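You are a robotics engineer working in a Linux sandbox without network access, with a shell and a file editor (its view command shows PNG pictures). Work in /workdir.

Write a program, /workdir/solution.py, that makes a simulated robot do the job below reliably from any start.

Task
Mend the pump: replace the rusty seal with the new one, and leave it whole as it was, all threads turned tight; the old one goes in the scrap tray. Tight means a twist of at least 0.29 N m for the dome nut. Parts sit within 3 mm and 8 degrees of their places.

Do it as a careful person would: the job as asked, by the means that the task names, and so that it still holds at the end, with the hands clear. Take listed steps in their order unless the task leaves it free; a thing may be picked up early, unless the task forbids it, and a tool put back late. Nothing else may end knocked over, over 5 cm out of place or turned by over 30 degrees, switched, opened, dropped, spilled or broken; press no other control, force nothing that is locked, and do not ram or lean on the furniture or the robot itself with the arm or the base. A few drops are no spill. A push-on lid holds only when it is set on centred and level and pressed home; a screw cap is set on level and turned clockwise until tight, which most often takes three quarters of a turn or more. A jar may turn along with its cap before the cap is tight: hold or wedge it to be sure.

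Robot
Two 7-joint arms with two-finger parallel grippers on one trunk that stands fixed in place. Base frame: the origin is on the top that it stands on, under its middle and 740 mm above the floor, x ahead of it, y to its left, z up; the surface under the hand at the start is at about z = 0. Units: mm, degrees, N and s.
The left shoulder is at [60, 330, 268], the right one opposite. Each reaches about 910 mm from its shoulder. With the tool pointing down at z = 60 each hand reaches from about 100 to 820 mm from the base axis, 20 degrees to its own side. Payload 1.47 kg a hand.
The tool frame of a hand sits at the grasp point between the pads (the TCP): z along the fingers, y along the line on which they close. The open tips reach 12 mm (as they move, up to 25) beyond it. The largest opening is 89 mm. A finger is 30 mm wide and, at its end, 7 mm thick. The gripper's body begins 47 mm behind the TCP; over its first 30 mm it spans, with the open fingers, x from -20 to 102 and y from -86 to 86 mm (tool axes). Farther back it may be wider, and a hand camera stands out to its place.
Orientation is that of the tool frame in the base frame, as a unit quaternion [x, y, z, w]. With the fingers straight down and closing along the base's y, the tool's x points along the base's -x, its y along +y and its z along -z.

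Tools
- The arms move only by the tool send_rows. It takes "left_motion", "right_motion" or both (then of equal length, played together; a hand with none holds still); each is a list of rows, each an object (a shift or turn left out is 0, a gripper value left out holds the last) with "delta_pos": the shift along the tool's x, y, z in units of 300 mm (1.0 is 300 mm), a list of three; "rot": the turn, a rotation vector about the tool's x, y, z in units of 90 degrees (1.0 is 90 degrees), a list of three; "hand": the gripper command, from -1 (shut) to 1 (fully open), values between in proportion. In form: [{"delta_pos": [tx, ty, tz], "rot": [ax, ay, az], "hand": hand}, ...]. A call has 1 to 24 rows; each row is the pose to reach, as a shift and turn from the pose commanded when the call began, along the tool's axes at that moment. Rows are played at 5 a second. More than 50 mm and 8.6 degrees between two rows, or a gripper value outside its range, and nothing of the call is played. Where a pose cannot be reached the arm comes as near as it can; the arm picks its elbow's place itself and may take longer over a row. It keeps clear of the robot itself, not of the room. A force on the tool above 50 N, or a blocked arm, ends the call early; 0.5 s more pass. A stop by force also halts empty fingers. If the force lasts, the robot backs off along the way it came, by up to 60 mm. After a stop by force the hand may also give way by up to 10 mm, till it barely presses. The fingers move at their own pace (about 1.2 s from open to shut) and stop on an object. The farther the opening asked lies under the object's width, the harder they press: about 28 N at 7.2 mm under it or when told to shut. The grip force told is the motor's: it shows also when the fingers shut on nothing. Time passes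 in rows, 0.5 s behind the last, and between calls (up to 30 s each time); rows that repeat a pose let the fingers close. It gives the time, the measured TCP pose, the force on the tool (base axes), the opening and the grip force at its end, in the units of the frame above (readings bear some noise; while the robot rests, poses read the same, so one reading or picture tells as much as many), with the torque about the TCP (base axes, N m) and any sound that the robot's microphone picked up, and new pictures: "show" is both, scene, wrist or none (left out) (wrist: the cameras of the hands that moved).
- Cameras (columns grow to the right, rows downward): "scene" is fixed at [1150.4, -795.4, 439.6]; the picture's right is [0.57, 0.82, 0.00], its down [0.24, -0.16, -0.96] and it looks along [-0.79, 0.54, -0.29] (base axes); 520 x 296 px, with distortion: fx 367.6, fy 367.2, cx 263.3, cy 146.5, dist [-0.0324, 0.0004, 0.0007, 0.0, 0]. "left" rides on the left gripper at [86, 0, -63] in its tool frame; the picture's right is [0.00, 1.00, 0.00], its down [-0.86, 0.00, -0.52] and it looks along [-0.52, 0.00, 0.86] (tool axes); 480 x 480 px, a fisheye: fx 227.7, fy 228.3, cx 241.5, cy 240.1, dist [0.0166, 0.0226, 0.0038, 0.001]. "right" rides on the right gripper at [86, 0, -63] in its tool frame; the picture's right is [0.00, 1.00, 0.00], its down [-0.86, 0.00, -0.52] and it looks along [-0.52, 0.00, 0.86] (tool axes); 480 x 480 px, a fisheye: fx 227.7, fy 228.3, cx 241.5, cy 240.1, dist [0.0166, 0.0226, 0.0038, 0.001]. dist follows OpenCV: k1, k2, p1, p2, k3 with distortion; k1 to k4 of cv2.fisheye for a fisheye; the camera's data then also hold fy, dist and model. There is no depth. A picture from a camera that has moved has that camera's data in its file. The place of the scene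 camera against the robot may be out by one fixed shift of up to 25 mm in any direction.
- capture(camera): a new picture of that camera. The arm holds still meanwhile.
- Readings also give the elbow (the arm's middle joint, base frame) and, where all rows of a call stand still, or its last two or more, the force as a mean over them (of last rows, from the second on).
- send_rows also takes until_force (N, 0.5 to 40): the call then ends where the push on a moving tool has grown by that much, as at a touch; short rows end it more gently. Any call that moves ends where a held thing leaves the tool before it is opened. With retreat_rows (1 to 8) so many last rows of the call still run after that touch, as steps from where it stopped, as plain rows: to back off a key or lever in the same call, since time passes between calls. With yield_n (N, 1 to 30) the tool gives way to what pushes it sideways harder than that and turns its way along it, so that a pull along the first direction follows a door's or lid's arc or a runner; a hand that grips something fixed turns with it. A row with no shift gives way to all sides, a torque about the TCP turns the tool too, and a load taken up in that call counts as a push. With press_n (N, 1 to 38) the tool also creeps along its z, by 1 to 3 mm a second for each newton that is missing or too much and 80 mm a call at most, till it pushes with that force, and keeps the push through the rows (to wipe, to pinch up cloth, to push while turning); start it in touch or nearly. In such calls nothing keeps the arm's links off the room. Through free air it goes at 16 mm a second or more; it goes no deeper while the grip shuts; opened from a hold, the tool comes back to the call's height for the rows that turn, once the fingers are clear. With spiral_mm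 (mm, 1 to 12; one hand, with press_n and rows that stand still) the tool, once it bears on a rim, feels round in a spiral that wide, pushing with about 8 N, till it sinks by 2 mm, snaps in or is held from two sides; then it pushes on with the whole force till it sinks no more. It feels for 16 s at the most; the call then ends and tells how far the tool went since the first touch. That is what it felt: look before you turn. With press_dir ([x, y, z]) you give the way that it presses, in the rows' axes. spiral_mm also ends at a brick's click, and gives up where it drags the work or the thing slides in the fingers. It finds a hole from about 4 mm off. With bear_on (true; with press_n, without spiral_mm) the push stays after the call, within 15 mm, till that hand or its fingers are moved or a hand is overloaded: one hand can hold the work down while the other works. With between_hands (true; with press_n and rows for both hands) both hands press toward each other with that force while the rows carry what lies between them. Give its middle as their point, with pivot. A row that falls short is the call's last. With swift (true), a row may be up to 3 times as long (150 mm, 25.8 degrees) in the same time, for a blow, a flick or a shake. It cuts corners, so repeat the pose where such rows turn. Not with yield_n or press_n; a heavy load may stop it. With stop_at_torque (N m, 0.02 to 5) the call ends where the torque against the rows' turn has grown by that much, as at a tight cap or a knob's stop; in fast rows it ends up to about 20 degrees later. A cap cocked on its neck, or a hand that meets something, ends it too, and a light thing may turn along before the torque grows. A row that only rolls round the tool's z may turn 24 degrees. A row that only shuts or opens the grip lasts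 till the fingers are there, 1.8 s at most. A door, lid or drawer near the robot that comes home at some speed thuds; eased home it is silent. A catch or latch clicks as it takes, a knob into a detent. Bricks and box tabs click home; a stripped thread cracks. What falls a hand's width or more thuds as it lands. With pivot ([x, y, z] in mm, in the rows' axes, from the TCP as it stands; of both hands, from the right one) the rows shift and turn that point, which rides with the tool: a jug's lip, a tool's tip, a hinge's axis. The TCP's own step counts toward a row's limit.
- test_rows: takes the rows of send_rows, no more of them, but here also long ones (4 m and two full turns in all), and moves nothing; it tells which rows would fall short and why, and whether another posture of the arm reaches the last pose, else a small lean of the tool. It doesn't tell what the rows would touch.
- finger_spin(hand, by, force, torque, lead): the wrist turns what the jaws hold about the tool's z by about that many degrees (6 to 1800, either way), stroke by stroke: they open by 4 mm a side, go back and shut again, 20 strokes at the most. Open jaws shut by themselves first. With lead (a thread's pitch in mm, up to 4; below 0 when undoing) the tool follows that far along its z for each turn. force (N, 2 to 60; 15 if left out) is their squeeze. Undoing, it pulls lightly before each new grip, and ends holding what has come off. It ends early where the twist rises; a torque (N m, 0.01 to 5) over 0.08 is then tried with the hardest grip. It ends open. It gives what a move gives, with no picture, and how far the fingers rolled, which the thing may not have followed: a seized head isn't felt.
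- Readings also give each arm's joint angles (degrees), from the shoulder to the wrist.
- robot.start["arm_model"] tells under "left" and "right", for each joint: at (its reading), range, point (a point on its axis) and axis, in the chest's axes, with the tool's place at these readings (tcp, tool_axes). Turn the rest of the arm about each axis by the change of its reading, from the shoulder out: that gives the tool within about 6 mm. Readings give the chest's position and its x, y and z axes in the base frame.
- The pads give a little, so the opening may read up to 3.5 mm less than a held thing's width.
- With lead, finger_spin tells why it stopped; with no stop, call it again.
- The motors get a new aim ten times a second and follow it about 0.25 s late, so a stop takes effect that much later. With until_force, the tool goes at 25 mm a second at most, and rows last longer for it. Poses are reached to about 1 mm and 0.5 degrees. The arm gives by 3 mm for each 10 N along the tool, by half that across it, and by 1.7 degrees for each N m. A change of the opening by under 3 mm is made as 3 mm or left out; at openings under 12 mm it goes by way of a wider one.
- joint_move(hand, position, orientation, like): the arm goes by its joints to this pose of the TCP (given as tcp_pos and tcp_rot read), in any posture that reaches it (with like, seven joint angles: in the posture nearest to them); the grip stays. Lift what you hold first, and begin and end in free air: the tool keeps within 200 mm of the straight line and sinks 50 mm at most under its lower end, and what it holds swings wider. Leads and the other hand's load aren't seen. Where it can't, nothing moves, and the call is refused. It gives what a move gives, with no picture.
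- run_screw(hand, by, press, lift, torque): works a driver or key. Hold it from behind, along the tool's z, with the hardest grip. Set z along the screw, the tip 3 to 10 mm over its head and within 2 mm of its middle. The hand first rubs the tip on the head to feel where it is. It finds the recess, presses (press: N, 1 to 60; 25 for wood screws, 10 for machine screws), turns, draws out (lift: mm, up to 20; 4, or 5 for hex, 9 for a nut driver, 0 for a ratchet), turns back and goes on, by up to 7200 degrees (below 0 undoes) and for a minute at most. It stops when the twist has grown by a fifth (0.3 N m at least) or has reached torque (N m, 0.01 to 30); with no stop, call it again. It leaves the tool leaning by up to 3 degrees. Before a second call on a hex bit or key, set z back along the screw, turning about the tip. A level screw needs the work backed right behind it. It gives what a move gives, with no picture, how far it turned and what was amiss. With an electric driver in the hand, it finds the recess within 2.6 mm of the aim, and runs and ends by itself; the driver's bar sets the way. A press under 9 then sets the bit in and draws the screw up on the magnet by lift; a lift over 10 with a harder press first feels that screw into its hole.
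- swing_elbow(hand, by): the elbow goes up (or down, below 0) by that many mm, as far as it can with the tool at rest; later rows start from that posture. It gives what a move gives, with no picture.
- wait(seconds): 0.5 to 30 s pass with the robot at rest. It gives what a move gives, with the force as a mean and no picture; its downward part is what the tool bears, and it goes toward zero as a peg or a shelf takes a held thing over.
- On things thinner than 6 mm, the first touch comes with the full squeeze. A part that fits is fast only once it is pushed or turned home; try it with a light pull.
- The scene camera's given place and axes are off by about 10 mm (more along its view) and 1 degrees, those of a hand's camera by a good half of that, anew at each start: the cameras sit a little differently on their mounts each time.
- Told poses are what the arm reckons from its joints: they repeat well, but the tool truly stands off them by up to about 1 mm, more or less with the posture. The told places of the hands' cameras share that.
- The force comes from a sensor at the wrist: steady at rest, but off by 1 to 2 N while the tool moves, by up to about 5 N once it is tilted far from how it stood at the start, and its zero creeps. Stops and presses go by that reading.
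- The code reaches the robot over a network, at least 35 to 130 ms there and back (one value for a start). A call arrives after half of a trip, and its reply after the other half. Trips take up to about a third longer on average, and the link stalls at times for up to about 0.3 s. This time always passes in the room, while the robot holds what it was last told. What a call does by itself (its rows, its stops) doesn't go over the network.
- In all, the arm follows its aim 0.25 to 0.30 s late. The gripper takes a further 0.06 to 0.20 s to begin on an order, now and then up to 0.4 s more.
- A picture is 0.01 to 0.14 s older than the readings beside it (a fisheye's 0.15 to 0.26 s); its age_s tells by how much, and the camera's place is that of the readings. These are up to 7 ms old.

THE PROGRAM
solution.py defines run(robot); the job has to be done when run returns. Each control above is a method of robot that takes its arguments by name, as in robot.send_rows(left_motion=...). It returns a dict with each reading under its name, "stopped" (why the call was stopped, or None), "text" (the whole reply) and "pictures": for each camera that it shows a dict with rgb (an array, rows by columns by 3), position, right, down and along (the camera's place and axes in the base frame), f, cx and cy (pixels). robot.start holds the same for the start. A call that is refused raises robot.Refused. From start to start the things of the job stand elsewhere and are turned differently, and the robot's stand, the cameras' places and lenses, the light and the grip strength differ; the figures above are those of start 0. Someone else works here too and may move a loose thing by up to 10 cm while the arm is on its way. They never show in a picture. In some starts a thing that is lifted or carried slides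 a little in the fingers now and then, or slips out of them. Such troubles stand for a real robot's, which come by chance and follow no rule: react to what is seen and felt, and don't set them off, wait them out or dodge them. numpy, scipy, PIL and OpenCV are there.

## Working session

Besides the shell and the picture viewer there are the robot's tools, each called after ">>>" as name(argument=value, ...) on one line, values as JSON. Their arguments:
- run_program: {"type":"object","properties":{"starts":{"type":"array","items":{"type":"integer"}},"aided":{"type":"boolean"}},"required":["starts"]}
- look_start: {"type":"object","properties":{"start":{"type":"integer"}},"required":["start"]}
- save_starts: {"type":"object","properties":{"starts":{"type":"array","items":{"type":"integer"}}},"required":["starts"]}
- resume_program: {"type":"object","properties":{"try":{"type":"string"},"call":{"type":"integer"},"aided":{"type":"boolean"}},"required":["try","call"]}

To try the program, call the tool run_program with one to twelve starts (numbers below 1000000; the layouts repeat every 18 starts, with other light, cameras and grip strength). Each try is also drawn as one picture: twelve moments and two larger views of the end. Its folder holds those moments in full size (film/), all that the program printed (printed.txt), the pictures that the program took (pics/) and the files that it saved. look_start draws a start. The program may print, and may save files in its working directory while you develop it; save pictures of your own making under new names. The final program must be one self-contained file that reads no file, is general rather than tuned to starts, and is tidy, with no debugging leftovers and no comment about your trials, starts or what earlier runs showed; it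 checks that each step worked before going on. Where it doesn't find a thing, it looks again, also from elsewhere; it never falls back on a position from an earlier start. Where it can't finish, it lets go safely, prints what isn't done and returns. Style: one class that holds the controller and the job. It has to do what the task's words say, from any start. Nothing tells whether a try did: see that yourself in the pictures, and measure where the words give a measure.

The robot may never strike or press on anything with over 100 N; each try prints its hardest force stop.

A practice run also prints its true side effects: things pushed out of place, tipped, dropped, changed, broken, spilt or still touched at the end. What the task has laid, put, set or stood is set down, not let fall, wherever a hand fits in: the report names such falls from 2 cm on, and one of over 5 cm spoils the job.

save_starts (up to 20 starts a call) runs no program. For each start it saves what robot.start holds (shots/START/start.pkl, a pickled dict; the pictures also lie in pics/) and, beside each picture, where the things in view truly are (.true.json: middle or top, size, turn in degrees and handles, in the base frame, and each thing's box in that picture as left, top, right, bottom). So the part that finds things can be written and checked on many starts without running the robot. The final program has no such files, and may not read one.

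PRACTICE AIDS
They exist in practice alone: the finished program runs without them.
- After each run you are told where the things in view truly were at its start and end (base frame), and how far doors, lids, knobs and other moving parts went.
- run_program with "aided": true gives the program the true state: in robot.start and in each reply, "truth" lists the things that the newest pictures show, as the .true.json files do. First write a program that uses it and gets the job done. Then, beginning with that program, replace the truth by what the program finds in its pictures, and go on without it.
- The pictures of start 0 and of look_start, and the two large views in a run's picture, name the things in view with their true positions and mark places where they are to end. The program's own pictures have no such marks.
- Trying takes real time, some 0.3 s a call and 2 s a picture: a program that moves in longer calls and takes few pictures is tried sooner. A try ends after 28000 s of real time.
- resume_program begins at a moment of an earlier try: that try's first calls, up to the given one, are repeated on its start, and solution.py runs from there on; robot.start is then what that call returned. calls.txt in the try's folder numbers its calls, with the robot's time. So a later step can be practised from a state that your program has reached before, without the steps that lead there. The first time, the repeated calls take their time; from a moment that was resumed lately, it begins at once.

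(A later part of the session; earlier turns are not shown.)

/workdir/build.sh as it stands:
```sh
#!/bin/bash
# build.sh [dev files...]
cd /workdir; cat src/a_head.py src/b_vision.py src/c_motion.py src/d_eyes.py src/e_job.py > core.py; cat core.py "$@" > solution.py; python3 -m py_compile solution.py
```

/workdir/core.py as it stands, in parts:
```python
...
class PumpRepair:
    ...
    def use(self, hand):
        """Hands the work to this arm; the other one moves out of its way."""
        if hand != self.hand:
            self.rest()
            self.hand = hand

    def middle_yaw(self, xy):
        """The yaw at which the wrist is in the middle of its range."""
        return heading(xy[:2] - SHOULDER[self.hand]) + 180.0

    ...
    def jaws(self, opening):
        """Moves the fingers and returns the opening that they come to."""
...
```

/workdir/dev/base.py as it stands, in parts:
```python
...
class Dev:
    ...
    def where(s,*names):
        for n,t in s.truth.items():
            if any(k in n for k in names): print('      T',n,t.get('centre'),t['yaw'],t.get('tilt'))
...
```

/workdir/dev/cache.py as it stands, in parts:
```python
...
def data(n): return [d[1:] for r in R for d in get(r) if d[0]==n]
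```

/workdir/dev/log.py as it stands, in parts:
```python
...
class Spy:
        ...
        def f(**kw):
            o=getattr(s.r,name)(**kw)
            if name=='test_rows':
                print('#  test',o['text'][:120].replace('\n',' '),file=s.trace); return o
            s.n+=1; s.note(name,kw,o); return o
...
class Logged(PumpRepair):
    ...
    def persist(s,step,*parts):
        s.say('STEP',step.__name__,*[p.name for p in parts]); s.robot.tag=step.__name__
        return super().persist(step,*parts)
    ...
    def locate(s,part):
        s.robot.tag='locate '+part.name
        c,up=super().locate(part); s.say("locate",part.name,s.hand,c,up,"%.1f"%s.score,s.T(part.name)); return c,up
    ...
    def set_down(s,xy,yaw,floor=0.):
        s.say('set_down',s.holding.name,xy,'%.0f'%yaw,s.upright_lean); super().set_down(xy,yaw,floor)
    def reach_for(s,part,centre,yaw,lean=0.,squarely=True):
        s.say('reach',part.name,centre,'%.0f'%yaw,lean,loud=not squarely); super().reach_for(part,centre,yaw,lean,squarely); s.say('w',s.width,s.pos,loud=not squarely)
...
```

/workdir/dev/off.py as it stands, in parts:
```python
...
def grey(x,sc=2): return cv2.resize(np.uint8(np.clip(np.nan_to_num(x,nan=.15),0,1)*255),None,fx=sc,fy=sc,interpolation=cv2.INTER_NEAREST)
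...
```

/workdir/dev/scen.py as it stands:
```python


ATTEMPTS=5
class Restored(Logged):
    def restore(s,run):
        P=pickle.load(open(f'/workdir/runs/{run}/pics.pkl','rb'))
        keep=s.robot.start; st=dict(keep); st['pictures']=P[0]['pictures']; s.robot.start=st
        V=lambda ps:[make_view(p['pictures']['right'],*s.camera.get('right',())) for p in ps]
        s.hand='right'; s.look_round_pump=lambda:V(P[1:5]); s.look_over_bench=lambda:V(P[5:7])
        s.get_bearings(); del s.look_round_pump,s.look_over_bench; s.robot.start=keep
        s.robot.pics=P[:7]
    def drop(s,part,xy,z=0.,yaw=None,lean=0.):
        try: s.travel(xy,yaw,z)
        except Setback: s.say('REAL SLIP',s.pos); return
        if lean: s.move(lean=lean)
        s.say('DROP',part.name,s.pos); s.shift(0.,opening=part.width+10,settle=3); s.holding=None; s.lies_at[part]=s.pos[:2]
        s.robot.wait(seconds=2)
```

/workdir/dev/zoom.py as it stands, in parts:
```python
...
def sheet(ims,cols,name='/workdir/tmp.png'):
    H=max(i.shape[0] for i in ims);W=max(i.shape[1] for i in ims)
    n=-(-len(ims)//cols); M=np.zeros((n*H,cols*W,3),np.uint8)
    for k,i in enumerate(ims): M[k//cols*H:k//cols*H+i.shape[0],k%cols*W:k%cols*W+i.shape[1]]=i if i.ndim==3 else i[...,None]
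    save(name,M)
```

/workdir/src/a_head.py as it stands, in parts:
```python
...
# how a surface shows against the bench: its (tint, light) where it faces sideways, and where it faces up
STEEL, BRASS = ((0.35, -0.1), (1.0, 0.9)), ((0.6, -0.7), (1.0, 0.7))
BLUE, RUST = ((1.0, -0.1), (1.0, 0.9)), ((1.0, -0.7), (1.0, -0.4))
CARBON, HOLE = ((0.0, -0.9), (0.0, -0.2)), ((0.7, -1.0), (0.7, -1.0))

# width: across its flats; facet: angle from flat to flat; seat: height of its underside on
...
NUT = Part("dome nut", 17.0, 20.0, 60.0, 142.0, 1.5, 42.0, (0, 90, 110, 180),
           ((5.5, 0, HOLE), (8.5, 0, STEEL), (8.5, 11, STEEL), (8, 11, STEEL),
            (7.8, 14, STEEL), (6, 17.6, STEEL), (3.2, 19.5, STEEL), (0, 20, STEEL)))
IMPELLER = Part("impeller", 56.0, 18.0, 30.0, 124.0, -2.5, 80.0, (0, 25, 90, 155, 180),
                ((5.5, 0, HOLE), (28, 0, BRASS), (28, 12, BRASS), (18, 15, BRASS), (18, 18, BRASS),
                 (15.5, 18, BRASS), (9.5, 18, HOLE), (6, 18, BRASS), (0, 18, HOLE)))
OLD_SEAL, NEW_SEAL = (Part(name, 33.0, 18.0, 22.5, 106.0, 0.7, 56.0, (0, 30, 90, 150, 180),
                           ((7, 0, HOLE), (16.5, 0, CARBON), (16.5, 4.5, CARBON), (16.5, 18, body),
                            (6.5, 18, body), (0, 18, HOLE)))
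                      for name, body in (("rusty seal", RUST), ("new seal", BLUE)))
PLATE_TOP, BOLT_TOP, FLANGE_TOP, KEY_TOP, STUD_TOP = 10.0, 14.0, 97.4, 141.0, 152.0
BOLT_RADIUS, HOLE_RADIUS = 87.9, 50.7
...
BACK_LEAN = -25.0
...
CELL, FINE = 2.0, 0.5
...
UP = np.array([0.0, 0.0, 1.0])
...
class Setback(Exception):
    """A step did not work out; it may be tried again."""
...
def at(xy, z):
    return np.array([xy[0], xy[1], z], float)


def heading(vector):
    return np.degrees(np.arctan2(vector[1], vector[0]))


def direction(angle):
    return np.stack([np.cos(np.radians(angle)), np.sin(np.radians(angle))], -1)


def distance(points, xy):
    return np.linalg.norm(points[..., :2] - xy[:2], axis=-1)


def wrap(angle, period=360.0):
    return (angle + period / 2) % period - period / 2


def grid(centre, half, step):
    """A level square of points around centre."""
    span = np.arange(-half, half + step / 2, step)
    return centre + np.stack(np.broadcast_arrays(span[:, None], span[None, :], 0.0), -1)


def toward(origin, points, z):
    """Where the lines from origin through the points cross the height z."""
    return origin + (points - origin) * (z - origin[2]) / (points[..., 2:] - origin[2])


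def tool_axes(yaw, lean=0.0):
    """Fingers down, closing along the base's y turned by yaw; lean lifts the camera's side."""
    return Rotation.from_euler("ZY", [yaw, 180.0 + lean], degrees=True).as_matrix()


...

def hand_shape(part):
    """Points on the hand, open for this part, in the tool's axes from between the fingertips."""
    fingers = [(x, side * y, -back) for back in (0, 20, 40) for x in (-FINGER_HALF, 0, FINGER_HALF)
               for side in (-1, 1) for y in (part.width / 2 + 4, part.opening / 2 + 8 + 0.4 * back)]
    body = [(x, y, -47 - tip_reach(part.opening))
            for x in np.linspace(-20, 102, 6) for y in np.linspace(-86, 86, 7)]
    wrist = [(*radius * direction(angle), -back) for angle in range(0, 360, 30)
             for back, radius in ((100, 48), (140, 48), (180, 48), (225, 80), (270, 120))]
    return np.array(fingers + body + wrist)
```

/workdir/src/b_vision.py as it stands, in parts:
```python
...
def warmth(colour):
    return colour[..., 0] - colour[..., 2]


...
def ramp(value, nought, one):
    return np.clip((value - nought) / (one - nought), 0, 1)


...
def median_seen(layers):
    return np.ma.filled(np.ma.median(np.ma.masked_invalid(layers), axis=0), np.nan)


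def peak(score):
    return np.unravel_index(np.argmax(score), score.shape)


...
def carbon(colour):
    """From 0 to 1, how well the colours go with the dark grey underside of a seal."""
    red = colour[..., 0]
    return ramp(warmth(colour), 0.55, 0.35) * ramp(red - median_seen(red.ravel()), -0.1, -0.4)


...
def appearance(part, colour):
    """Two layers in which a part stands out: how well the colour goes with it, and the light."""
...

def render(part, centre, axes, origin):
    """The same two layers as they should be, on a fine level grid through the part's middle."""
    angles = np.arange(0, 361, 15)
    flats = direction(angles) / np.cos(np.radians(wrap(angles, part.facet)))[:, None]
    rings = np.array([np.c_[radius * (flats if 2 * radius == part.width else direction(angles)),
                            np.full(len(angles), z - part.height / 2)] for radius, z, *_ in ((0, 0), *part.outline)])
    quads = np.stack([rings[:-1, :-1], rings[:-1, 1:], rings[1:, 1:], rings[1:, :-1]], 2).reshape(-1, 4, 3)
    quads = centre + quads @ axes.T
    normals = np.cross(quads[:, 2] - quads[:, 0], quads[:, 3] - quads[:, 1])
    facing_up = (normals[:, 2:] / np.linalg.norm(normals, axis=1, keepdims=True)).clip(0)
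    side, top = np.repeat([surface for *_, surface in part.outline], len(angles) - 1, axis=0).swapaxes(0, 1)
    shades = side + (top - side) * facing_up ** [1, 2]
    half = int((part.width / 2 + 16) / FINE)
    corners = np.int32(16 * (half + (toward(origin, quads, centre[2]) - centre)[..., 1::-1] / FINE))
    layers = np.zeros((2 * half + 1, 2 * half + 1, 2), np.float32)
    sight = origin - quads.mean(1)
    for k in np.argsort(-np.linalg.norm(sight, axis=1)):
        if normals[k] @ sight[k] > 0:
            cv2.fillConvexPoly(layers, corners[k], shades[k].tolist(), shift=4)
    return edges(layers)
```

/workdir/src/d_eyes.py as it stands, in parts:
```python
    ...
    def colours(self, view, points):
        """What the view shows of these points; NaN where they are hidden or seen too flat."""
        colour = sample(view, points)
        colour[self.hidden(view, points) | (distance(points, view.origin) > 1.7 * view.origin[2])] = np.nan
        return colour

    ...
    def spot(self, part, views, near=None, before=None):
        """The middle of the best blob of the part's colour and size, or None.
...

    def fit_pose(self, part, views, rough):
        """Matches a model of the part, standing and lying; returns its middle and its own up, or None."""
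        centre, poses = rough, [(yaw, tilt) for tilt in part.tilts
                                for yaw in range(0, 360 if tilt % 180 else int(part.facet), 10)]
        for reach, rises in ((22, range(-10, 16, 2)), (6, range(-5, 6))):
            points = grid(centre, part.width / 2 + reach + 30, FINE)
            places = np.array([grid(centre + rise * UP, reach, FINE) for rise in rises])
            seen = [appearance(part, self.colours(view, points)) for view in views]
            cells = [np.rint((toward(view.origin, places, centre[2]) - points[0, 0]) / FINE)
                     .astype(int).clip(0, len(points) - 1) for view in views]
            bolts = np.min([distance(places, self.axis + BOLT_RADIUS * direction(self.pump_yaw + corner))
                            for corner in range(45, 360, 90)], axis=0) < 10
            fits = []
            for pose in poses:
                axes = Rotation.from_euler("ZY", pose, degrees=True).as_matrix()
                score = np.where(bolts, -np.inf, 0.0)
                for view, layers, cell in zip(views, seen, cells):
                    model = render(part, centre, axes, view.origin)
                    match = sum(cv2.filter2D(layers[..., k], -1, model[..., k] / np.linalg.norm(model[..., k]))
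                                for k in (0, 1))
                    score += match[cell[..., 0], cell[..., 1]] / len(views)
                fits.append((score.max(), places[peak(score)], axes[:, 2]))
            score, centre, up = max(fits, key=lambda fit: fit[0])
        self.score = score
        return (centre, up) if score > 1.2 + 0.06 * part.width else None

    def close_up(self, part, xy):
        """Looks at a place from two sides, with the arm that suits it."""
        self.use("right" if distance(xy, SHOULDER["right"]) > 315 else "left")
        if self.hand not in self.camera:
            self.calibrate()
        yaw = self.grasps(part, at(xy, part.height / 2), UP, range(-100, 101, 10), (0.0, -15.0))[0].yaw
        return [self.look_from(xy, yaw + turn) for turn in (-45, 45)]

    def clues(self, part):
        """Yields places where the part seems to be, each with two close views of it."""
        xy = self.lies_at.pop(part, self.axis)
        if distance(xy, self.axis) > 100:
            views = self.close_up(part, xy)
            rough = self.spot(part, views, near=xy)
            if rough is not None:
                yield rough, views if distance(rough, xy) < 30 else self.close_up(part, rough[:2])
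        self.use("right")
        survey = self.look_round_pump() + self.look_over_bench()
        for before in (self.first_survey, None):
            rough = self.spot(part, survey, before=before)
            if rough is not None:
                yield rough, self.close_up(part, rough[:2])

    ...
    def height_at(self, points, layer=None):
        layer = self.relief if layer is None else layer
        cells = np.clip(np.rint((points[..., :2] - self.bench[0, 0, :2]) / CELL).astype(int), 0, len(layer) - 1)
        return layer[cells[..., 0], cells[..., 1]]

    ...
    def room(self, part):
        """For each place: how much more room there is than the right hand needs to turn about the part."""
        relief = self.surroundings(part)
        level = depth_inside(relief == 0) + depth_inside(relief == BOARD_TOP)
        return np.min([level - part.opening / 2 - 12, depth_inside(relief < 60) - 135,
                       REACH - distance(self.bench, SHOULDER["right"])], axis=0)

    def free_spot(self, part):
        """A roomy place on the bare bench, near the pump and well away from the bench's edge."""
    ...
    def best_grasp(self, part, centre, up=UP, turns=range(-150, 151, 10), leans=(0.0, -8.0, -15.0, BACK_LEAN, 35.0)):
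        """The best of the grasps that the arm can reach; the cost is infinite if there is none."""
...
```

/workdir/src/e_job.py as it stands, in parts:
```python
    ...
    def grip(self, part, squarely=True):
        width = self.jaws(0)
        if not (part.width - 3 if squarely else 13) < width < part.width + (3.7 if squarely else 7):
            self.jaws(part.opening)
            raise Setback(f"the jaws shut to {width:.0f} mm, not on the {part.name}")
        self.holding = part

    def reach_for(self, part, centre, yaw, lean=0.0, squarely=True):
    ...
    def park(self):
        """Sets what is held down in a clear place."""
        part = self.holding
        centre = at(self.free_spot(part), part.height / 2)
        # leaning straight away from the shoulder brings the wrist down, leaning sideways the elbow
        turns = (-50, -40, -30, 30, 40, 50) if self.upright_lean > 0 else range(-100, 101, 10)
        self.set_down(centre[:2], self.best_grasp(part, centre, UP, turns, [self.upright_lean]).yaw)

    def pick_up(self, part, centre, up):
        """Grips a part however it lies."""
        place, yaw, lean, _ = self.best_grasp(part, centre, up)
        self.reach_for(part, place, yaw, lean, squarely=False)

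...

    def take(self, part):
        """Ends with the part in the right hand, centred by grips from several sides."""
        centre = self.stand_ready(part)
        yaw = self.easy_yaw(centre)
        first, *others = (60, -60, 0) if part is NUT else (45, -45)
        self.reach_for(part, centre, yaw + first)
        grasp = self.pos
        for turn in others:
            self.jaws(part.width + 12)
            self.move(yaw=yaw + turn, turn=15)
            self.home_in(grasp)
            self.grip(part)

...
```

View /workdir/tmp.png

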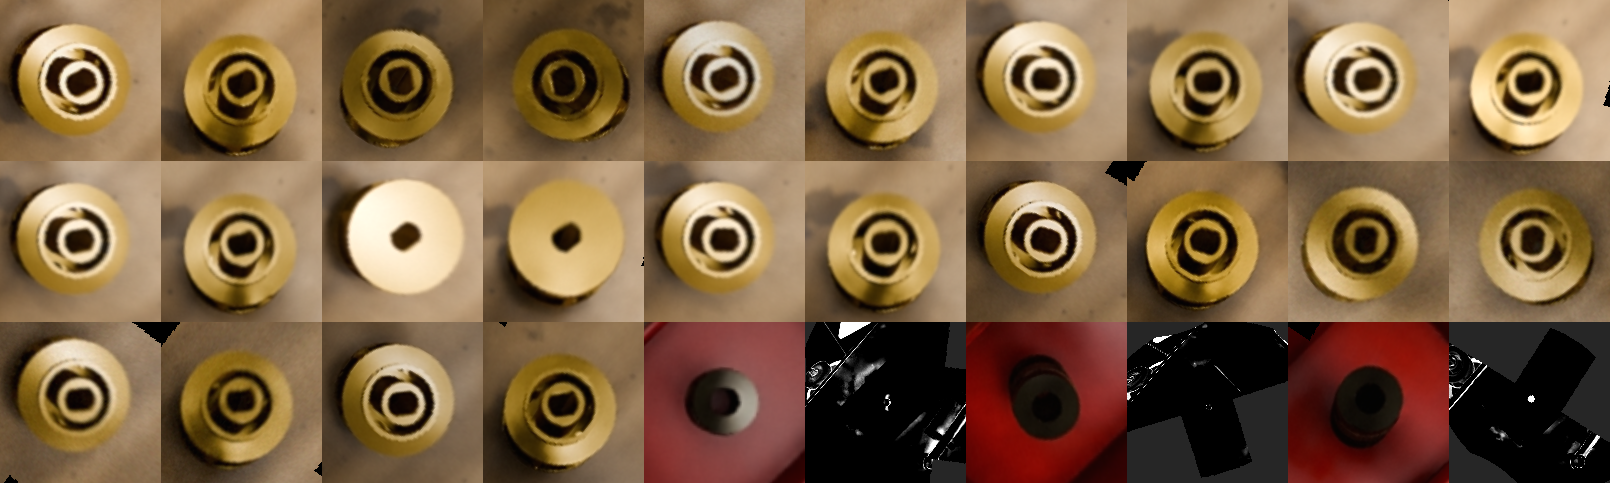

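```bash
cd /workdir && cat > dev/t8.py <<'E'
from dev.cache import *
ims=[]
for r,i,a,V,t in data('impeller'):
    if t['tilt']==90: continue
    c=np.array(t['centre'],float); pts=grid(c,60,FINE); out=[]
    for tilt in (0,180):
        axes=Rotation.from_euler('ZY',[0,tilt],degrees=True).as_matrix(); s=np.zeros(2)
        for v in V:
            L=appearance(IMPELLER,a.colours(v,pts)); M=render(IMPELLER,c,axes,v.origin)
            s+=[cv2.filter2D(L[...,k],-1,M[...,k]/np.linalg.norm(M[...,k]))[110:131,110:131].max()/2 for k in(0,1)]
        out.append(s)
        if (r,i) in(('026_start5',19),('029_start4',17)): ims+=[grey(.5+L[32:-32,32:-32,k],1) for k in(0,1)]+[grey(.5+M[...,k],1) for k in(0,1)]
    print(r,i,t['tilt'],*out)
sheet([np.dstack([x]*3) for x in ims],8)
for r,i,a,V,t in data('rusty seal'):
    pts=grid(at(t['centre'],t['centre'][2]+9),14,FINE); m=distance(pts,np.array(t['centre']))>9
    print(r,i,t['tilt'],[ '%.2f %.2f'%(np.nanmedian(warmth(a.colours(v,pts))[m]),np.nanmedian(a.colours(v,pts)[...,0][m])-np.nanmedian(a.colours(v,grid(pts[0,0],170,CELL))[...,0])) for v in V])
E
python3 -m dev.t8
```

```text
018_start0 19 0 [6.3 9.7] [8.4 6.2]
018_start2 25 0 [6.9 8.9] [9.4 5.5]
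018_start7 15 0 [7.2 8.7] [6.2 6.5]
029_start4 7 0 [6.4 8.4] [6.7 5.8]
029_start4 27 0 [6.1 8.2] [5.  4.9]
029_start4 29 0 [6.8 8.5] [6.6 5.8]
029_start4 17 180 [1.2 3.5] [4.8 6.2]
026_start4 15 0 [6.5 8.4] [7.4 5.4]
026_start13 15 0 [ 6.  10.5] [8.7 8. ]
026_start5 19 0 [6.7 8.3] [7.7 5.4]
026_start10 19 0 [4.8 9.5] [7.6 5.5]
026_start14 19 0 [ 6. 11.] [7.8 8.2]
026_start12 18 180 ['0.56 -0.84', '0.77 -1.44']
026_start12 26 180 ['0.53 -0.83', '0.64 -1.10']
026_start12 42 180 ['0.55 -0.96', '0.63 -1.22']
026_start12 50 180 ['0.51 -0.91', '0.63 -1.29']
026_start12 66 180 ['0.54 -0.99', '0.63 -1.11']
026_start12 74 180 ['0.52 -0.86', '0.67 -1.16']
026_start12 78 180 ['0.44 -0.41', '0.87 -1.75']
026_start12 80 180 ['0.90 -1.53', '0.77 -1.24']
026_start12 88 180 ['0.84 -1.70', '0.61 -1.11']
```

View /workdir/tmp.png

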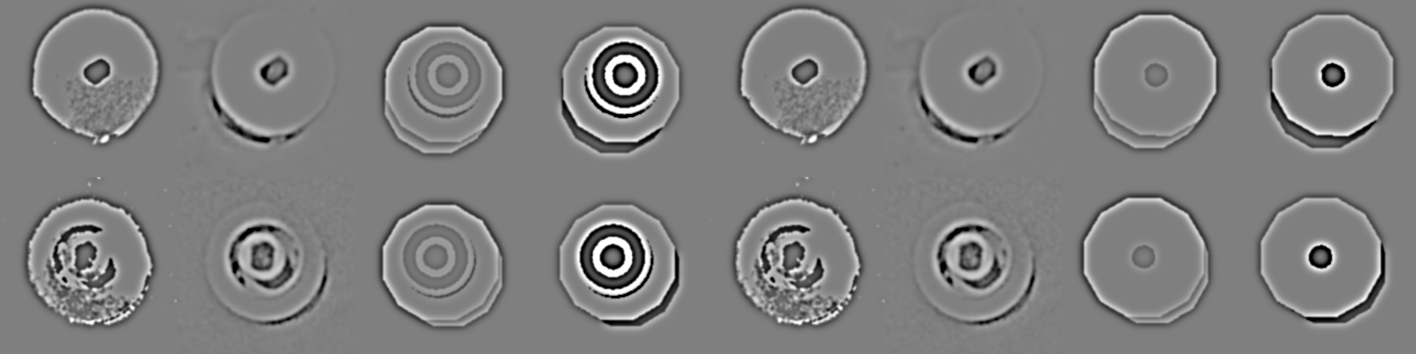

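```bash
cd /workdir && python3 - <<'E'
from dev.ed import *
sub('a_head','''STEEL, BRASS = ((0.35, -0.1), (1.0, 0.9)), ((0.6, -0.7), (1.0, 0.7))
BLUE, RUST = ((1.0, -0.1), (1.0, 0.9)), ((1.0, -0.7), (1.0, -0.4))
CARBON, HOLE = ((0.0, -0.9), (0.0, -0.2)), ((0.7, -1.0), (0.7, -1.0))
''','''STEEL, THREAD = ((0.35, -0.1), (1.0, 0.9)), ((1.0, -0.8), (1.0, -0.8))
BRASS, HOLE = ((0.15, -0.8), (1.0, 0.5)), ((0.2, -1.0), (0.2, -1.0))
BLUE, RUST = ((1.0, -0.1), (1.0, 0.9)), ((1.0, -0.7), (1.0, -0.4))
CARBON = ((0.0, -0.9), (0.0, -0.3))
''')
sub('a_head','((5.5, 0, HOLE), (8.5, 0, STEEL)','((5.5, 0, THREAD), (8.5, 0, STEEL)')
sub('b_vision','(flats if 2 * radius == part.width else direction(angles))','(flats if part is NUT and z <= 11 < 2 * radius - 5.5 else direction(angles))' if 0 else '(flats if part is NUT and 2 * radius == part.width else direction(angles))')
sub('b_vision','''    return ramp(warmth(colour), 0.55, 0.35) * ramp(red - median_seen(red.ravel()), -0.1, -0.4)
''','''    return ramp(median_seen(red.ravel()) - red - warmth(colour), 0.05, 0.35)
''')
sub('d_eyes','''        centre, poses = rough, [(yaw, tilt) for tilt in part.tilts
                                for yaw in range(0, 360 if tilt % 180 else int(part.facet), 10)]
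''','''        centre, poses = rough, [(yaw, tilt) for tilt in part.tilts
                                for yaw in range(0, 360 if tilt % 180 else 60 if part is NUT else 10, 10)]
''')
E
./build.sh dev/log.py; cat > dev/t3.py <<'E'
from dev.cache import *
from multiprocessing import Pool
def work(r):
    out=[]
    for n,r,i,a,V,t in get(r):
        part=PARTS[n]
        if len(sys.argv)>1 and n not in sys.argv[1:]: continue
        c=np.array(t['centre']); a.lies_at={}
        sp=a.spot(part,V,near=c[:2]); f=a.fit_pose(part,V,at(c+[9,-12,0],part.height/2+4+100*(c[2]>90)) if sp is None else sp); s=a.score
        tilt=f and np.degrees(np.arccos(f[1][2])); err=f and f[0]-c
        xy=c[:2]+direction(i*77)*(60+part.width/2); a.fit_pose(part,V,at(xy,part.height/2+4))
        bad=f is None or abs(tilt-t['tilt'])>12 or np.hypot(*err[:2])>2.5 or abs(err[2])>4 or sp is None
        out.append((n,bad,'%s %d true %d fit %s err %s spot %s score %.1f'%(r,i,t['tilt'],f and '%.0f/%.0f'%(tilt,heading(f[1])),err,None if sp is None else '%.0f'%distance(sp,c),s),s,a.score,t['tilt']))
    return out
if __name__=='__main__':
    cv2.setNumThreads(1)
    with Pool(2) as p: O=sum(p.map(work,R,1),[])
    for n in PARTS:
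        o=[x for x in O if x[0]==n]
        if not o: continue
        print(n,len(o),'low',np.sort([x[3] for x in o])[:6],'false',np.sort([x[4] for x in o])[::-1][:6])
        for x in o:
            if x[1] or (x[5]>20 and n!='dome nut' and not x[2].startswith('026_start12')): print('  ','BAD' if x[1] else '   ',x[2])
E
time timeout 570 python3 -m dev.t3
```

```text
dome nut 29 low [2.3 2.7 2.8 3.  3.1 3.1] false [5.3 4.4 3.  2.6 1.8 1.4]
   BAD 019_start0 17 true 94 fit 90/-160 err [ 0.   0.5 -2. ] spot None score 4.8
   BAD 019_start0 25 true 94 fit 90/-160 err [ 0.   0.5 -2. ] spot None score 3.8
   BAD 025_start7 33 true 0 fit 0/0 err [ -4.5   3.  -11. ] spot 3 score 3.0
impeller 14 low [ 5.5  7.3  8.1  9.   9.9 11.6] false [1.9 1.4 1.3 1.3 1.3 1.1]
   BAD 018_start0 19 true 0 fit 180/0 err [ 1.5 -0.5 -5. ] spot 4 score 14.6
   BAD 018_start2 25 true 0 fit 180/0 err [ 0.  -0.5 -4. ] spot 2 score 16.2
   BAD 018_start7 15 true 0 fit 180/0 err [ 0. -1. -5.] spot 4 score 12.9
   BAD 029_start4 9 true 90 fit 90/90 err [-1.   0.5  1. ] spot None score 7.3
   BAD 029_start4 25 true 90 fit 90/-100 err [  7.   5. -25.] spot None score 5.5
   BAD 029_start4 17 true 180 fit 180/0 err [-3.  1. -2.] spot 2 score 8.1
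   BAD 026_start13 15 true 0 fit 180/0 err [ 0. -1. -5.] spot 4 score 18.6
   BAD 026_start5 19 true 0 fit 25/-40 err [-6.5  3.5 -7. ] spot 4 score 9.0
   BAD 026_start14 19 true 0 fit 180/0 err [ 0.5 -0.5 -5. ] spot 4 score 17.0
new seal 24 low [ 7.4  9.4  9.9 10.  10.6 11.2] false [1.8 1.1 0.8 0.8 0.8 0.8]
       018_start7 11 true 27 fit 30/-40 err [ 0.5 -1.   1. ] spot 4 score 11.4
       029_start4 33 true 90 fit 90/110 err [ 0.  1. -1.] spot 2 score 9.9
       029_start4 41 true 90 fit 90/60 err [-0.5  0.5  1. ] spot 0 score 10.6
       029_start4 49 true 180 fit 180/0 err [0.5 1.  0. ] spot 2 score 7.4
       029_start4 51 true 90 fit 90/-70 err [0. 2. 0.] spot 0 score 9.4
       026_start14 15 true 30 fit 30/-30 err [-1.  0.  0.] spot 3 score 11.4
rusty seal 9 low [ 5.5  6.8 11.  11.9 12.  12.5] false [5.1 1.9 1.8 1.7 1.4 1.1]
   BAD 026_start12 78 true 180 fit 0/0 err [-0.5  0.  -3. ] spot 2 score 11.0
   BAD 026_start12 80 true 180 fit 0/0 err [ 0. -1.  0.] spot 2 score 6.8
   BAD 026_start12 88 true 180 fit 0/0 err [ 0.  0. -2.] spot 0 score 5.5
real	3m40.570s
user	7m0.040s
sys	0m0.876s
```

```bash
cd /workdir && python3 - <<'E'
from dev.ed import *
sub('a_head','''STEEL, THREAD = ((0.35, -0.1), (1.0, 0.9)), ((1.0, -0.8), (1.0, -0.8))
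BRASS, HOLE = ((0.15, -0.8), (1.0, 0.5)), ((0.2, -1.0), (0.2, -1.0))
BLUE, RUST = ((1.0, -0.1), (1.0, 0.9)), ((1.0, -0.7), (1.0, -0.4))
CARBON = ((0.0, -0.9), (0.0, -0.3))
''','''STEEL, BRASS = ((0.35, -0.1), (1.0, 0.9)), ((0.15, -0.8), (1.0, 0.4))
BLUE, RUST = ((1.0, -0.1), (1.0, 0.9)), ((1.0, -0.7), (1.0, -0.4))
CARBON, HOLE = ((0.0, -0.9), (0.0, -0.3)), ((1.0, -0.9), (1.0, -0.9))
''')
sub('a_head','((5.5, 0, THREAD), (8.5, 0, STEEL)','((5.5, 0, HOLE), (8.5, 0, STEEL)')
sub('a_head','''((5.5, 0, HOLE), (28, 0, BRASS), (28, 12, BRASS), (18, 15, BRASS), (18, 18, BRASS),
                 (15.5, 18, BRASS), (9.5, 18, HOLE), (6, 18, BRASS), (0, 18, HOLE)))''','''((5.5, 0, HOLE), (28, 0, BRASS), (28, 13, BRASS), (15.5, 18, BRASS),
                 (9.5, 18, HOLE), (6, 18, BRASS), (0, 18, HOLE)))''')
sub('d_eyes','((22, range(-10, 16, 2)), (6, range(-5, 6)))','((22, range(-10, 9 + int(part.width / 3), 2)), (6, range(-5, 6)))')
E
./build.sh dev/log.py; time timeout 570 python3 -m dev.t3 impeller; python3 -m dev.t8 | head -12
```

```text
impeller 14 low [ 4.1  5.5  5.5  9.3 13.  13.3] false [2.  1.5 1.3 1.3 1.2 1.2]
   BAD 018_start0 19 true 0 fit 180/0 err [ 2.  0. -5.] spot 4 score 15.2
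   BAD 018_start2 25 true 0 fit 180/0 err [ 0.  -0.5 -4. ] spot 2 score 15.7
   BAD 029_start4 9 true 90 fit None err None spot None score 4.1
   BAD 029_start4 25 true 90 fit 90/90 err [  0.5   7.5 -12. ] spot None score 5.5
   BAD 029_start4 17 true 180 fit 180/0 err [-2.5  1.  -2. ] spot 2 score 9.3
   BAD 026_start13 15 true 0 fit 180/0 err [ 0. -1. -5.] spot 4 score 18.9
   BAD 026_start5 19 true 0 fit 25/100 err [-6.5  2.  -6. ] spot 4 score 5.5
   BAD 026_start10 19 true 0 fit 180/0 err [-1. -1. -5.] spot 4 score 14.1
   BAD 026_start14 19 true 0 fit 180/0 err [ 1.  -0.5 -5. ] spot 4 score 17.0
018_start0 19 0 [ 5.2 11.1] [10.5  6.3]
018_start2 25 0 [ 4.8 10.6] [10.5  6.2]
018_start7 15 0 [6.7 9.9] [8.8 6.1]
029_start4 7 0 [6.1 9.4] [9.  5.6]
029_start4 27 0 [5.9 8.9] [6.9 5.2]
029_start4 29 0 [6.  9.4] [8.7 5.5]
029_start4 17 180 [1.5 4.6] [3.4 6.2]
026_start4 15 0 [5.7 9.3] [9.6 5.3]
026_start13 15 0 [ 4.8 12.5] [10.7  8.4]
026_start5 19 0 [5.2 9.2] [6.6 5.4]
026_start10 19 0 [ 4.5 10.6] [9.  5.3]
026_start14 19 0 [ 5.1 12.8] [9.7 7.8]
real	1m1.738s
user	2m1.192s
sys	0m0.642s
```

View /workdir/tmp.png

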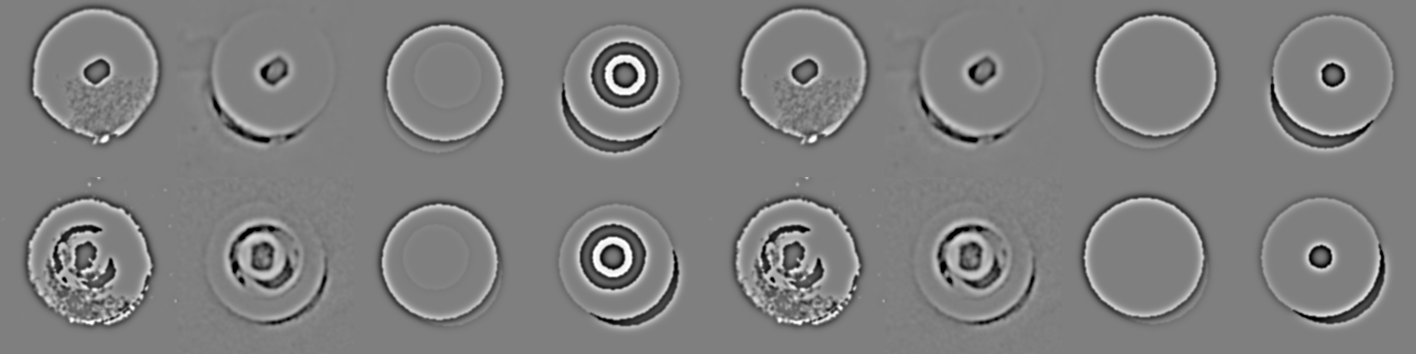

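```bash
cd /workdir && python3 - <<'E'
from dev.ed import *
sub('a_head','(28, 0, BRASS), (28, 13, BRASS)','(29.2, 0, BRASS), (29.2, 12, BRASS)')
sub('a_head','(16.5, 0, CARBON), (16.5, 4.5, CARBON), (16.5, 18, body)','(17, 0, CARBON), (17, 4.5, CARBON), (17, 18, body)')
sub('a_head','((1.0, -0.9), (1.0, -0.9))','((0.8, -0.9), (0.8, -0.9))')
E
./build.sh dev/log.py; time timeout 570 python3 -m dev.t3; python3 -m dev.t8 | head -12
```

```text
dome nut 29 low [2.3 2.7 2.8 3.  3.1 3.1] false [5.3 3.8 3.  2.6 1.8 1.5]
   BAD 019_start0 17 true 94 fit 90/-160 err [ 0.  1. -1.] spot None score 4.8
   BAD 019_start0 25 true 94 fit 90/-160 err [ 0.   0.5 -2. ] spot None score 3.8
   BAD 025_start7 33 true 0 fit 0/0 err [ -4.5   3.  -11. ] spot 3 score 3.0
impeller 14 low [ 5.   5.4  7.6 11.5 14.6 16.3] false [2.  1.5 1.4 1.3 1.2 1.1]
   BAD 029_start4 9 true 90 fit 90/100 err [-4.5 -3.   1. ] spot None score 5.4
   BAD 029_start4 25 true 90 fit 90/-100 err [ 6.   2.5 -3. ] spot None score 5.0
       029_start4 17 true 180 fit 180/0 err [-1.5  2.  -1. ] spot 2 score 7.6
   BAD 026_start5 19 true 0 fit 180/0 err [-2.  0. -8.] spot 4 score 11.5
new seal 24 low [ 7.2  9.1  9.7 10.5 11.1 11.8] false [1.8 1.2 1.  0.9 0.8 0.8]
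       018_start7 11 true 27 fit 30/-30 err [ 0. -1.  0.] spot 4 score 12.1
       029_start4 33 true 90 fit 90/110 err [ 0.  1. -1.] spot 2 score 9.1
       029_start4 41 true 90 fit 90/60 err [0.  0.5 1. ] spot 0 score 10.5
       029_start4 49 true 180 fit 180/0 err [0.5 0.5 1. ] spot 2 score 7.2
       029_start4 51 true 90 fit 90/-70 err [0. 2. 0.] spot 0 score 9.7
       026_start14 15 true 30 fit 30/-30 err [-1.  0.  0.] spot 3 score 13.6
rusty seal 9 low [ 3.8  4.6  7.6 10.6 10.6 11.1] false [4.8 2.1 1.9 1.7 1.7 1.3]
   BAD 026_start12 78 true 180 fit 0/0 err [-0.5  0.   1. ] spot 2 score 7.6
   BAD 026_start12 88 true 180 fit 30/-170 err [ 1. -1.  3.] spot 0 score 3.8
018_start0 19 0 [10.5  9.4] [5.3 7. ]
018_start2 25 0 [11.  8.] [6.2 5.6]
018_start7 15 0 [9.2 8.6] [4.4 7.1]
029_start4 7 0 [9.  8.6] [4.7 6.3]
029_start4 27 0 [7.  8.4] [3.9 5.5]
029_start4 29 0 [8.7 8.5] [4.1 6.5]
029_start4 17 180 [1.9 3.4] [5.3 6.3]
026_start4 15 0 [9.5 8.5] [5.1 6.2]
026_start13 15 0 [10.3 10.9] [5.3 8.3]
026_start5 19 0 [8. 8.] [6.9 5.5]
026_start10 19 0 [8.8 9.5] [5.7 6.1]
026_start14 19 0 [ 9.9 10.7] [5.5 8.8]
real	3m27.733s
user	6m38.719s
sys	0m0.853s
```

```bash
cd /workdir && python3 - <<'E'
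from dev.ed import *
cut('d_eyes','    def fit_pose','    def close_up','''    def fit_pose(self, part, views, rough):
        """Matches a model of the part, standing and lying; returns its middle and its own up, or None."""
        floors = [FLANGE_TOP + 3] if rough[2] > FLANGE_TOP else [0, PLATE_TOP]
        poses = [(floor + resting_height(part, tilt), Rotation.from_euler("ZY", (yaw, tilt), degrees=True).as_matrix())
                 for floor in floors for tilt in part.tilts
                 for yaw in range(0, 360 if tilt % 180 else 60 if part is NUT else 10, 10)]
        centre = rough
        for reach in (22, 6):
            plane, around = grid(centre, part.width / 2 + reach + 35, FINE), grid(at(centre, 0), reach, FINE)
            seen = [appearance(part, self.colours(view, plane)) for view in views]
            bolts = np.min([distance(around, self.axis + BOLT_RADIUS * direction(self.pump_yaw + corner))
                            for corner in range(45, 360, 90)], axis=0) < 10
            fits = []
            for z, axes in poses:
                places = np.array([around + (z + rise) * UP for rise in (-2, 0, 2, 4)])
                score = np.where(bolts, -np.inf, 0.0)
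                for view, layers in zip(views, seen):
                    model = render(part, at(centre, z), axes, view.origin, centre[2])
                    match = sum(cv2.filter2D(layers[..., k], -1, model[..., k] / np.linalg.norm(model[..., k]))
                                for k in (0, 1))
                    cells = np.rint((toward(view.origin, places, centre[2]) - plane[0, 0]) / FINE)
                    cells = cells.astype(int).clip(0, len(plane) - 1)
                    score = score + match[cells[..., 0], cells[..., 1]] / len(views)
                fits.append((score.max(), places[peak(score)], axes[:, 2]))
            score, centre, up = max(fits, key=lambda fit: fit[0])
        self.score = score
        return (centre, up) if score > 1.6 + 0.035 * part.width else None

''')
sub('b_vision','''def render(part, centre, axes, origin):
    """The same two layers as they should be, on a fine level grid through the part's middle."""''','''def render(part, centre, axes, origin, level):
    """The same two layers as they should be, on a fine grid at this level round the part's middle."""''')
sub('b_vision','''    corners = np.int32(16 * (half + (toward(origin, quads, centre[2]) - centre)[..., 1::-1] / FINE))
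''','''    offsets = toward(origin, quads, level) - toward(origin, centre, level)
    corners = np.int32(16 * (half + offsets[..., 1::-1] / FINE))
''')
sub('b_vision','half = int((part.width / 2 + 16) / FINE)','half = int((0.7 * part.width + 14) / FINE)')
sub('a_head','''def hand_shape(part):''','''def resting_height(part, tilt):
    """How high the part's middle is over what it lies on."""
    cosine, sine = direction(tilt)
    return max(radius * sine - (z - part.height / 2) * cosine for radius, z, _ in part.outline)


def hand_shape(part):''')
E
sed -i 's/render(IMPELLER,c,axes,v.origin)/render(IMPELLER,c,axes,v.origin,c[2])/' dev/t8.py
./build.sh dev/log.py; time timeout 575 python3 -m dev.t3 impeller "dome nut" "rusty seal"
```

```text
dome nut 29 low [2.3 2.7 2.8 3.1 3.1 3.1] false [5.1 3.9 2.8 2.2 1.7 1.5]
   BAD 019_start0 17 true 94 fit 90/-160 err [ 0.   1.  -0.5] spot None score 4.8
   BAD 019_start0 25 true 94 fit 90/-160 err [ 0.   1.  -0.5] spot None score 3.8
impeller 14 low [ 8.4 10.  10.5 13.6 14.7 16.7] false [1.8 1.1 0.8 0.8 0.6 0.6]
   BAD 029_start4 9 true 90 fit 90/90 err [ 0.   1.5 -1.8] spot None score 8.4
   BAD 029_start4 25 true 90 fit 90/90 err [ 1.   6.  -1.8] spot None score 10.0
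   BAD 029_start4 17 true 180 fit 180/0 err [-2.5  1.5 -2. ] spot 2 score 10.5
rusty seal 9 low [ 5.4  8.7  9.  10.6 10.6 11.1] false [3.8 2.1 1.8 1.5 1.4 1.3]
   BAD 026_start12 78 true 180 fit 0/0 err [-0.5  0.5 -2. ] spot 2 score 8.7
   BAD 026_start12 80 true 180 fit 0/0 err [ 0. -1.  0.] spot 2 score 9.0
   BAD 026_start12 88 true 180 fit 0/0 err [ 0.  0. -2.] spot 0 score 5.4
real	5m59.309s
user	10m25.788s
sys	0m2.473s
```

```bash
cd /workdir && python3 - <<'E'
from dev.ed import *
sub('a_head','''CARBON, HOLE = ((0.0, -0.9), (0.0, -0.3)), ((0.8, -0.9), (0.8, -0.9))
''','''CARBON, HOLE = ((0.0, -0.9), (0.0, -0.3)), ((0.8, -0.9), (0.8, -0.9))
RECESS = ((0.15, -1.6), (0.8, -0.9))
''')
sub('a_head','''((5.5, 0, HOLE), (29.2, 0, BRASS), (29.2, 12, BRASS), (15.5, 18, BRASS),
                 (9.5, 18, HOLE), (6, 18, BRASS), (0, 18, HOLE)))''','''((5.5, 0, RECESS), (29.2, 0, BRASS), (29.2, 2, BRASS), (29.2, 10, RECESS), (29.2, 12, BRASS),
                 (15.5, 18, BRASS), (9.5, 18, RECESS), (6, 18, BRASS), (0, 18, RECESS)))''')
sub('a_head','((0.15, -0.8), (1.0, 0.4))','((0.15, -0.7), (1.0, 0.4))')
E
./build.sh dev/log.py; time timeout 575 python3 -m dev.t3 impeller
```

```text
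impeller 14 low [10.9 11.  11.9 13.6 15.3 16.4] false [1.9 1.  0.8 0.8 0.7 0.6]
   BAD 029_start4 9 true 90 fit 90/90 err [ 0.5  2.  -1.8] spot None score 11.0
   BAD 029_start4 25 true 90 fit 90/90 err [ 0.5  6.  -1.8] spot None score 11.9
       029_start4 17 true 180 fit 180/0 err [-1.5  1.   0. ] spot 2 score 10.9
real	2m16.307s
user	4m26.458s
sys	0m3.395s
```

```bash
cd /workdir && cat > dev/t8.py <<'E'
from dev.cache import *
ims=[]
for n,r,i,a,V,t in get('029_start4'):
    if t['tilt']!=90 or n!='impeller': continue
    c=np.array(t['centre'],float); pts=grid(c,64,FINE)
    for v in V:
        L=appearance(IMPELLER,a.colours(v,pts)); ims+=[grey(.5+L[22:-22,22:-22,k],1) for k in(0,1)]
        for yaw in (90,-90):
            axes=Rotation.from_euler('ZY',[yaw,90],degrees=True).as_matrix(); M=render(IMPELLER,c,axes,v.origin,c[2])
            print(i,yaw,np.array([cv2.filter2D(L[...,k],-1,M[...,k]/np.linalg.norm(M[...,k]))[112:145,112:145].max() for k in(0,1)]))
            ims+=[grey(.5+M[...,k],1) for k in(0,1)]
sheet([np.dstack([x]*3) for x in ims],6)
E
python3 -m dev.t8
```

```text
9 90 [6.8 6.3]
9 -90 [6.6 5. ]
9 90 [6.6 5.2]
9 -90 [7.6 4.6]
25 90 [7.6 5.3]
25 -90 [6.6 4.7]
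25 90 [6.9 4.9]
25 -90 [8.3 3.7]
```

View /workdir/tmp.png

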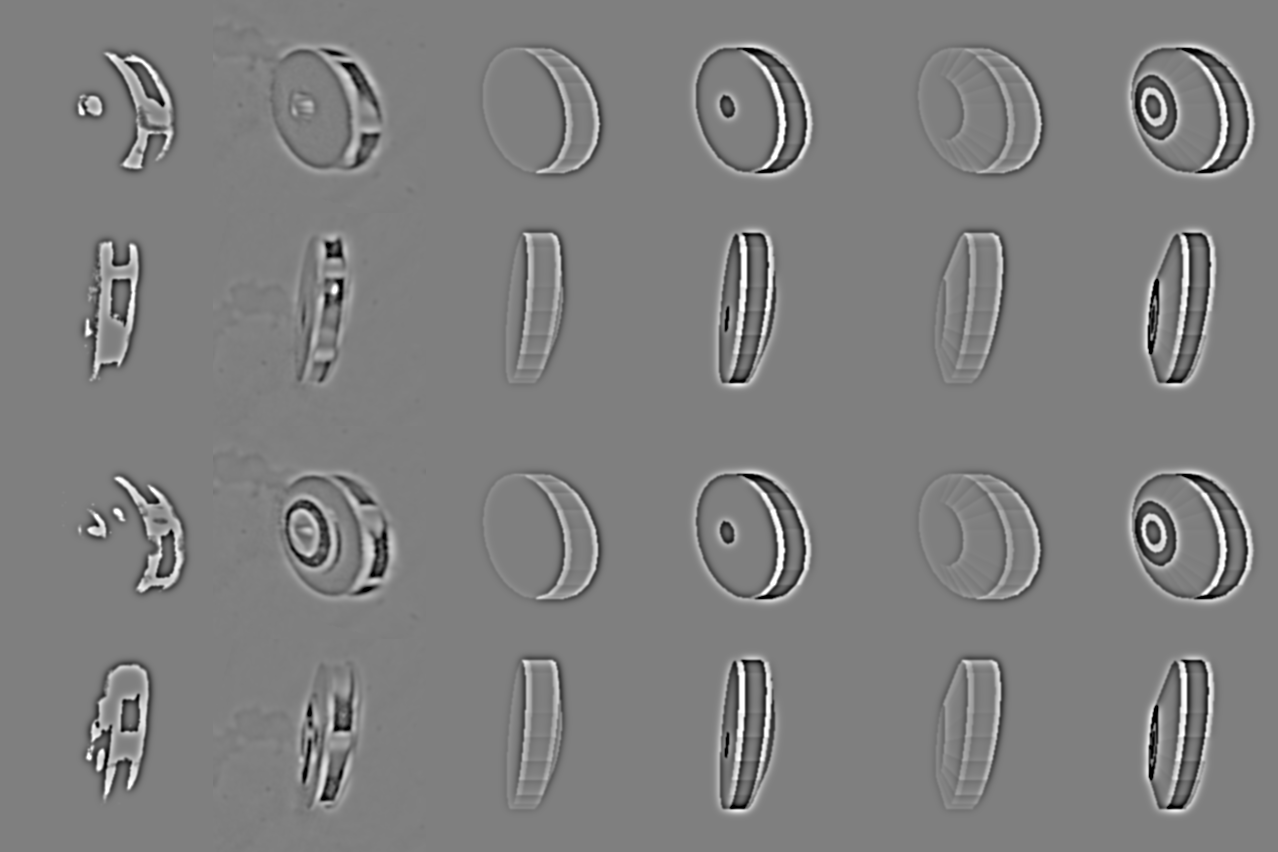

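```bash
cd /workdir && python3 - <<'E'
from dev.ed import *
sub('a_head','''RECESS = ((0.15, -1.6), (0.8, -0.9))
''','')
sub('a_head','''((5.5, 0, RECESS), (29.2, 0, BRASS), (29.2, 2, BRASS), (29.2, 10, RECESS), (29.2, 12, BRASS),
                 (15.5, 18, BRASS), (9.5, 18, RECESS), (6, 18, BRASS), (0, 18, RECESS)))''','''((5.5, 0, HOLE), (29.2, 0, BRASS), (29.2, 12, BRASS), (15.5, 18, BRASS),
                 (9.5, 18, HOLE), (6, 18, BRASS), (0, 18, HOLE)))''')
sub('a_head','((0.15, -0.7), (1.0, 0.4))','((0.15, -0.8), (1.0, 0.4))')
sub('d_eyes','score > 1.6 + 0.035 * part.width','score > 0.1 * part.width')
sub('d_eyes','''            if rough is not None:
                yield rough, views if distance(rough, xy) < 30 else self.close_up(part, rough[:2])
''','''            if rough is not None:
                yield rough, views if distance(rough, xy) < 30 else self.close_up(part, rough[:2])
            if part is IMPELLER:
                # on its rim it only mirrors the bench, and is known by its shape alone
                yield at(xy, part.width / 2), views
''')
cut('e_job','    def pick_up(self','    def take(self','''    def park_lying(self, up):
        """Sets down a part that lay on its side with this up, turned so that it can be tipped over next."""
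        centre = at(self.free_spot(self.holding), self.holding.height / 2)
        handy = self.best_grasp(self.holding, centre, UP, range(-120, 121, 10), [BACK_LEAN]).yaw
        middle = self.middle_yaw(centre)
        self.set_down(centre[:2], middle + np.clip(wrap(self.yaw + handy - heading(up) - 180 - middle), -150, 150))

    def tipping_grasp(self, part, centre, up):
        """A grasp that leans back, with the top of a lying part toward the camera; None if there is no room."""
        turns = [wrap(heading(up) + 180 - self.middle_yaw(centre))] if up[2] > -0.5 else range(-150, 151, 10)
        grasp = self.best_grasp(part, centre, up, turns, [BACK_LEAN])
        return grasp if grasp.cost < 45 and abs(turns[0]) < 160 else None

    def move_to_clear_place(self, part, centre, up):
        """Where it can, the hand tips a fallen part toward upright on the way; returns the part's new up."""
        tipping = self.tipping_grasp(part, centre, up) if up[2] < 0.5 else None
        place, yaw, lean, _ = tipping or self.best_grasp(part, centre, up)
        self.reach_for(part, place, yaw, lean, squarely=False)
        if tipping:
            self.upright_lean = 62.0 if part is IMPELLER and up[2] < -0.5 else 50.0
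        if tipping or abs(up[2]) > 0.5:
            self.park()
        else:
            self.park_lying(up)
        return tool_axes(self.yaw, self.lean) @ tool_axes(yaw, lean).T @ up

    def stand_ready(self, part):
        """Sees to it that the part stands upright where the right hand has room; returns its middle."""
        expected = UP
        for _ in range(7):
            centre, up = self.locate(part)
            # the impeller on its rim looks alike from both sides; the rusty seal may go either way up
            if (part is IMPELLER and abs(up[2]) < 0.5 and up @ expected < -0.5) or (part is OLD_SEAL and up[2] < -0.5):
                up = -up
            if up[2] > 0.95 and self.hand == "right" and self.height_at(centre, self.room(part)) > 0:
                return at(centre, self.height_at(centre) + part.height / 2)
            expected = self.move_to_clear_place(part, centre, up)
        raise Setback(f"could not stand the {part.name} in a clear place")

''')
sub('e_job','''            self.jaws(part.opening)
            raise Setback(f"the jaws shut''','''            self.jaws(part.opening)
            if width < 10:
                self.lies_at.pop(part, None)
            raise Setback(f"the jaws shut''')
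E
./build.sh dev/log.py; python3 -m dev.t5 026_start12 026_start4 | cut -c1-150
cat > dev/s4.py <<'E'
class Scenario(Restored):
    def main(s):
        s.restore('026_start4'); s.lies_at[NUT]=np.array([600.,-517.]); s.lies_at[IMPELLER]=np.array([697.,-446.]); s.axis=np.array([318.1,-176.3])
        s.hand='left'; s.use('right')
        for part,z,lean in ((IMPELLER,110,70),(NEW_SEAL,100,70),(NUT,100,60)):
            for k in range(2):
                if not s.persist(s.stand_ready,part): return
                c,up=s.locate(part); _,yaw,_,_=s.best_grasp(part,c,leans=[BACK_LEAN]); s.reach_for(part,c,yaw,BACK_LEAN,squarely=False)
                xy=s.free_spot(part); s.drop(part,xy,z-k*15,s.middle_yaw(xy)+35-70*k,lean)
            if not s.persist(s.stand_ready,part): return
E
./build.sh dev/log.py dev/scen.py dev/s4.py
```

```text
026_start12 [ 539. -481.] [ 537.5 -483.5    9. ] seal warm 0.34 hue 0.63 tray 0.72 0.04 (array([ 537.5, -480.5,   11. ]), array([0., 0., 1.])) 8.7
026_start4 [ 466.5 -410.5] [ 465.5 -408.5    9. ] seal warm 1.10 hue 0.34 tray 0.64 0.03 (array([ 467., -411.,   13.]), array([0., 0., 1.])) 9.6
```

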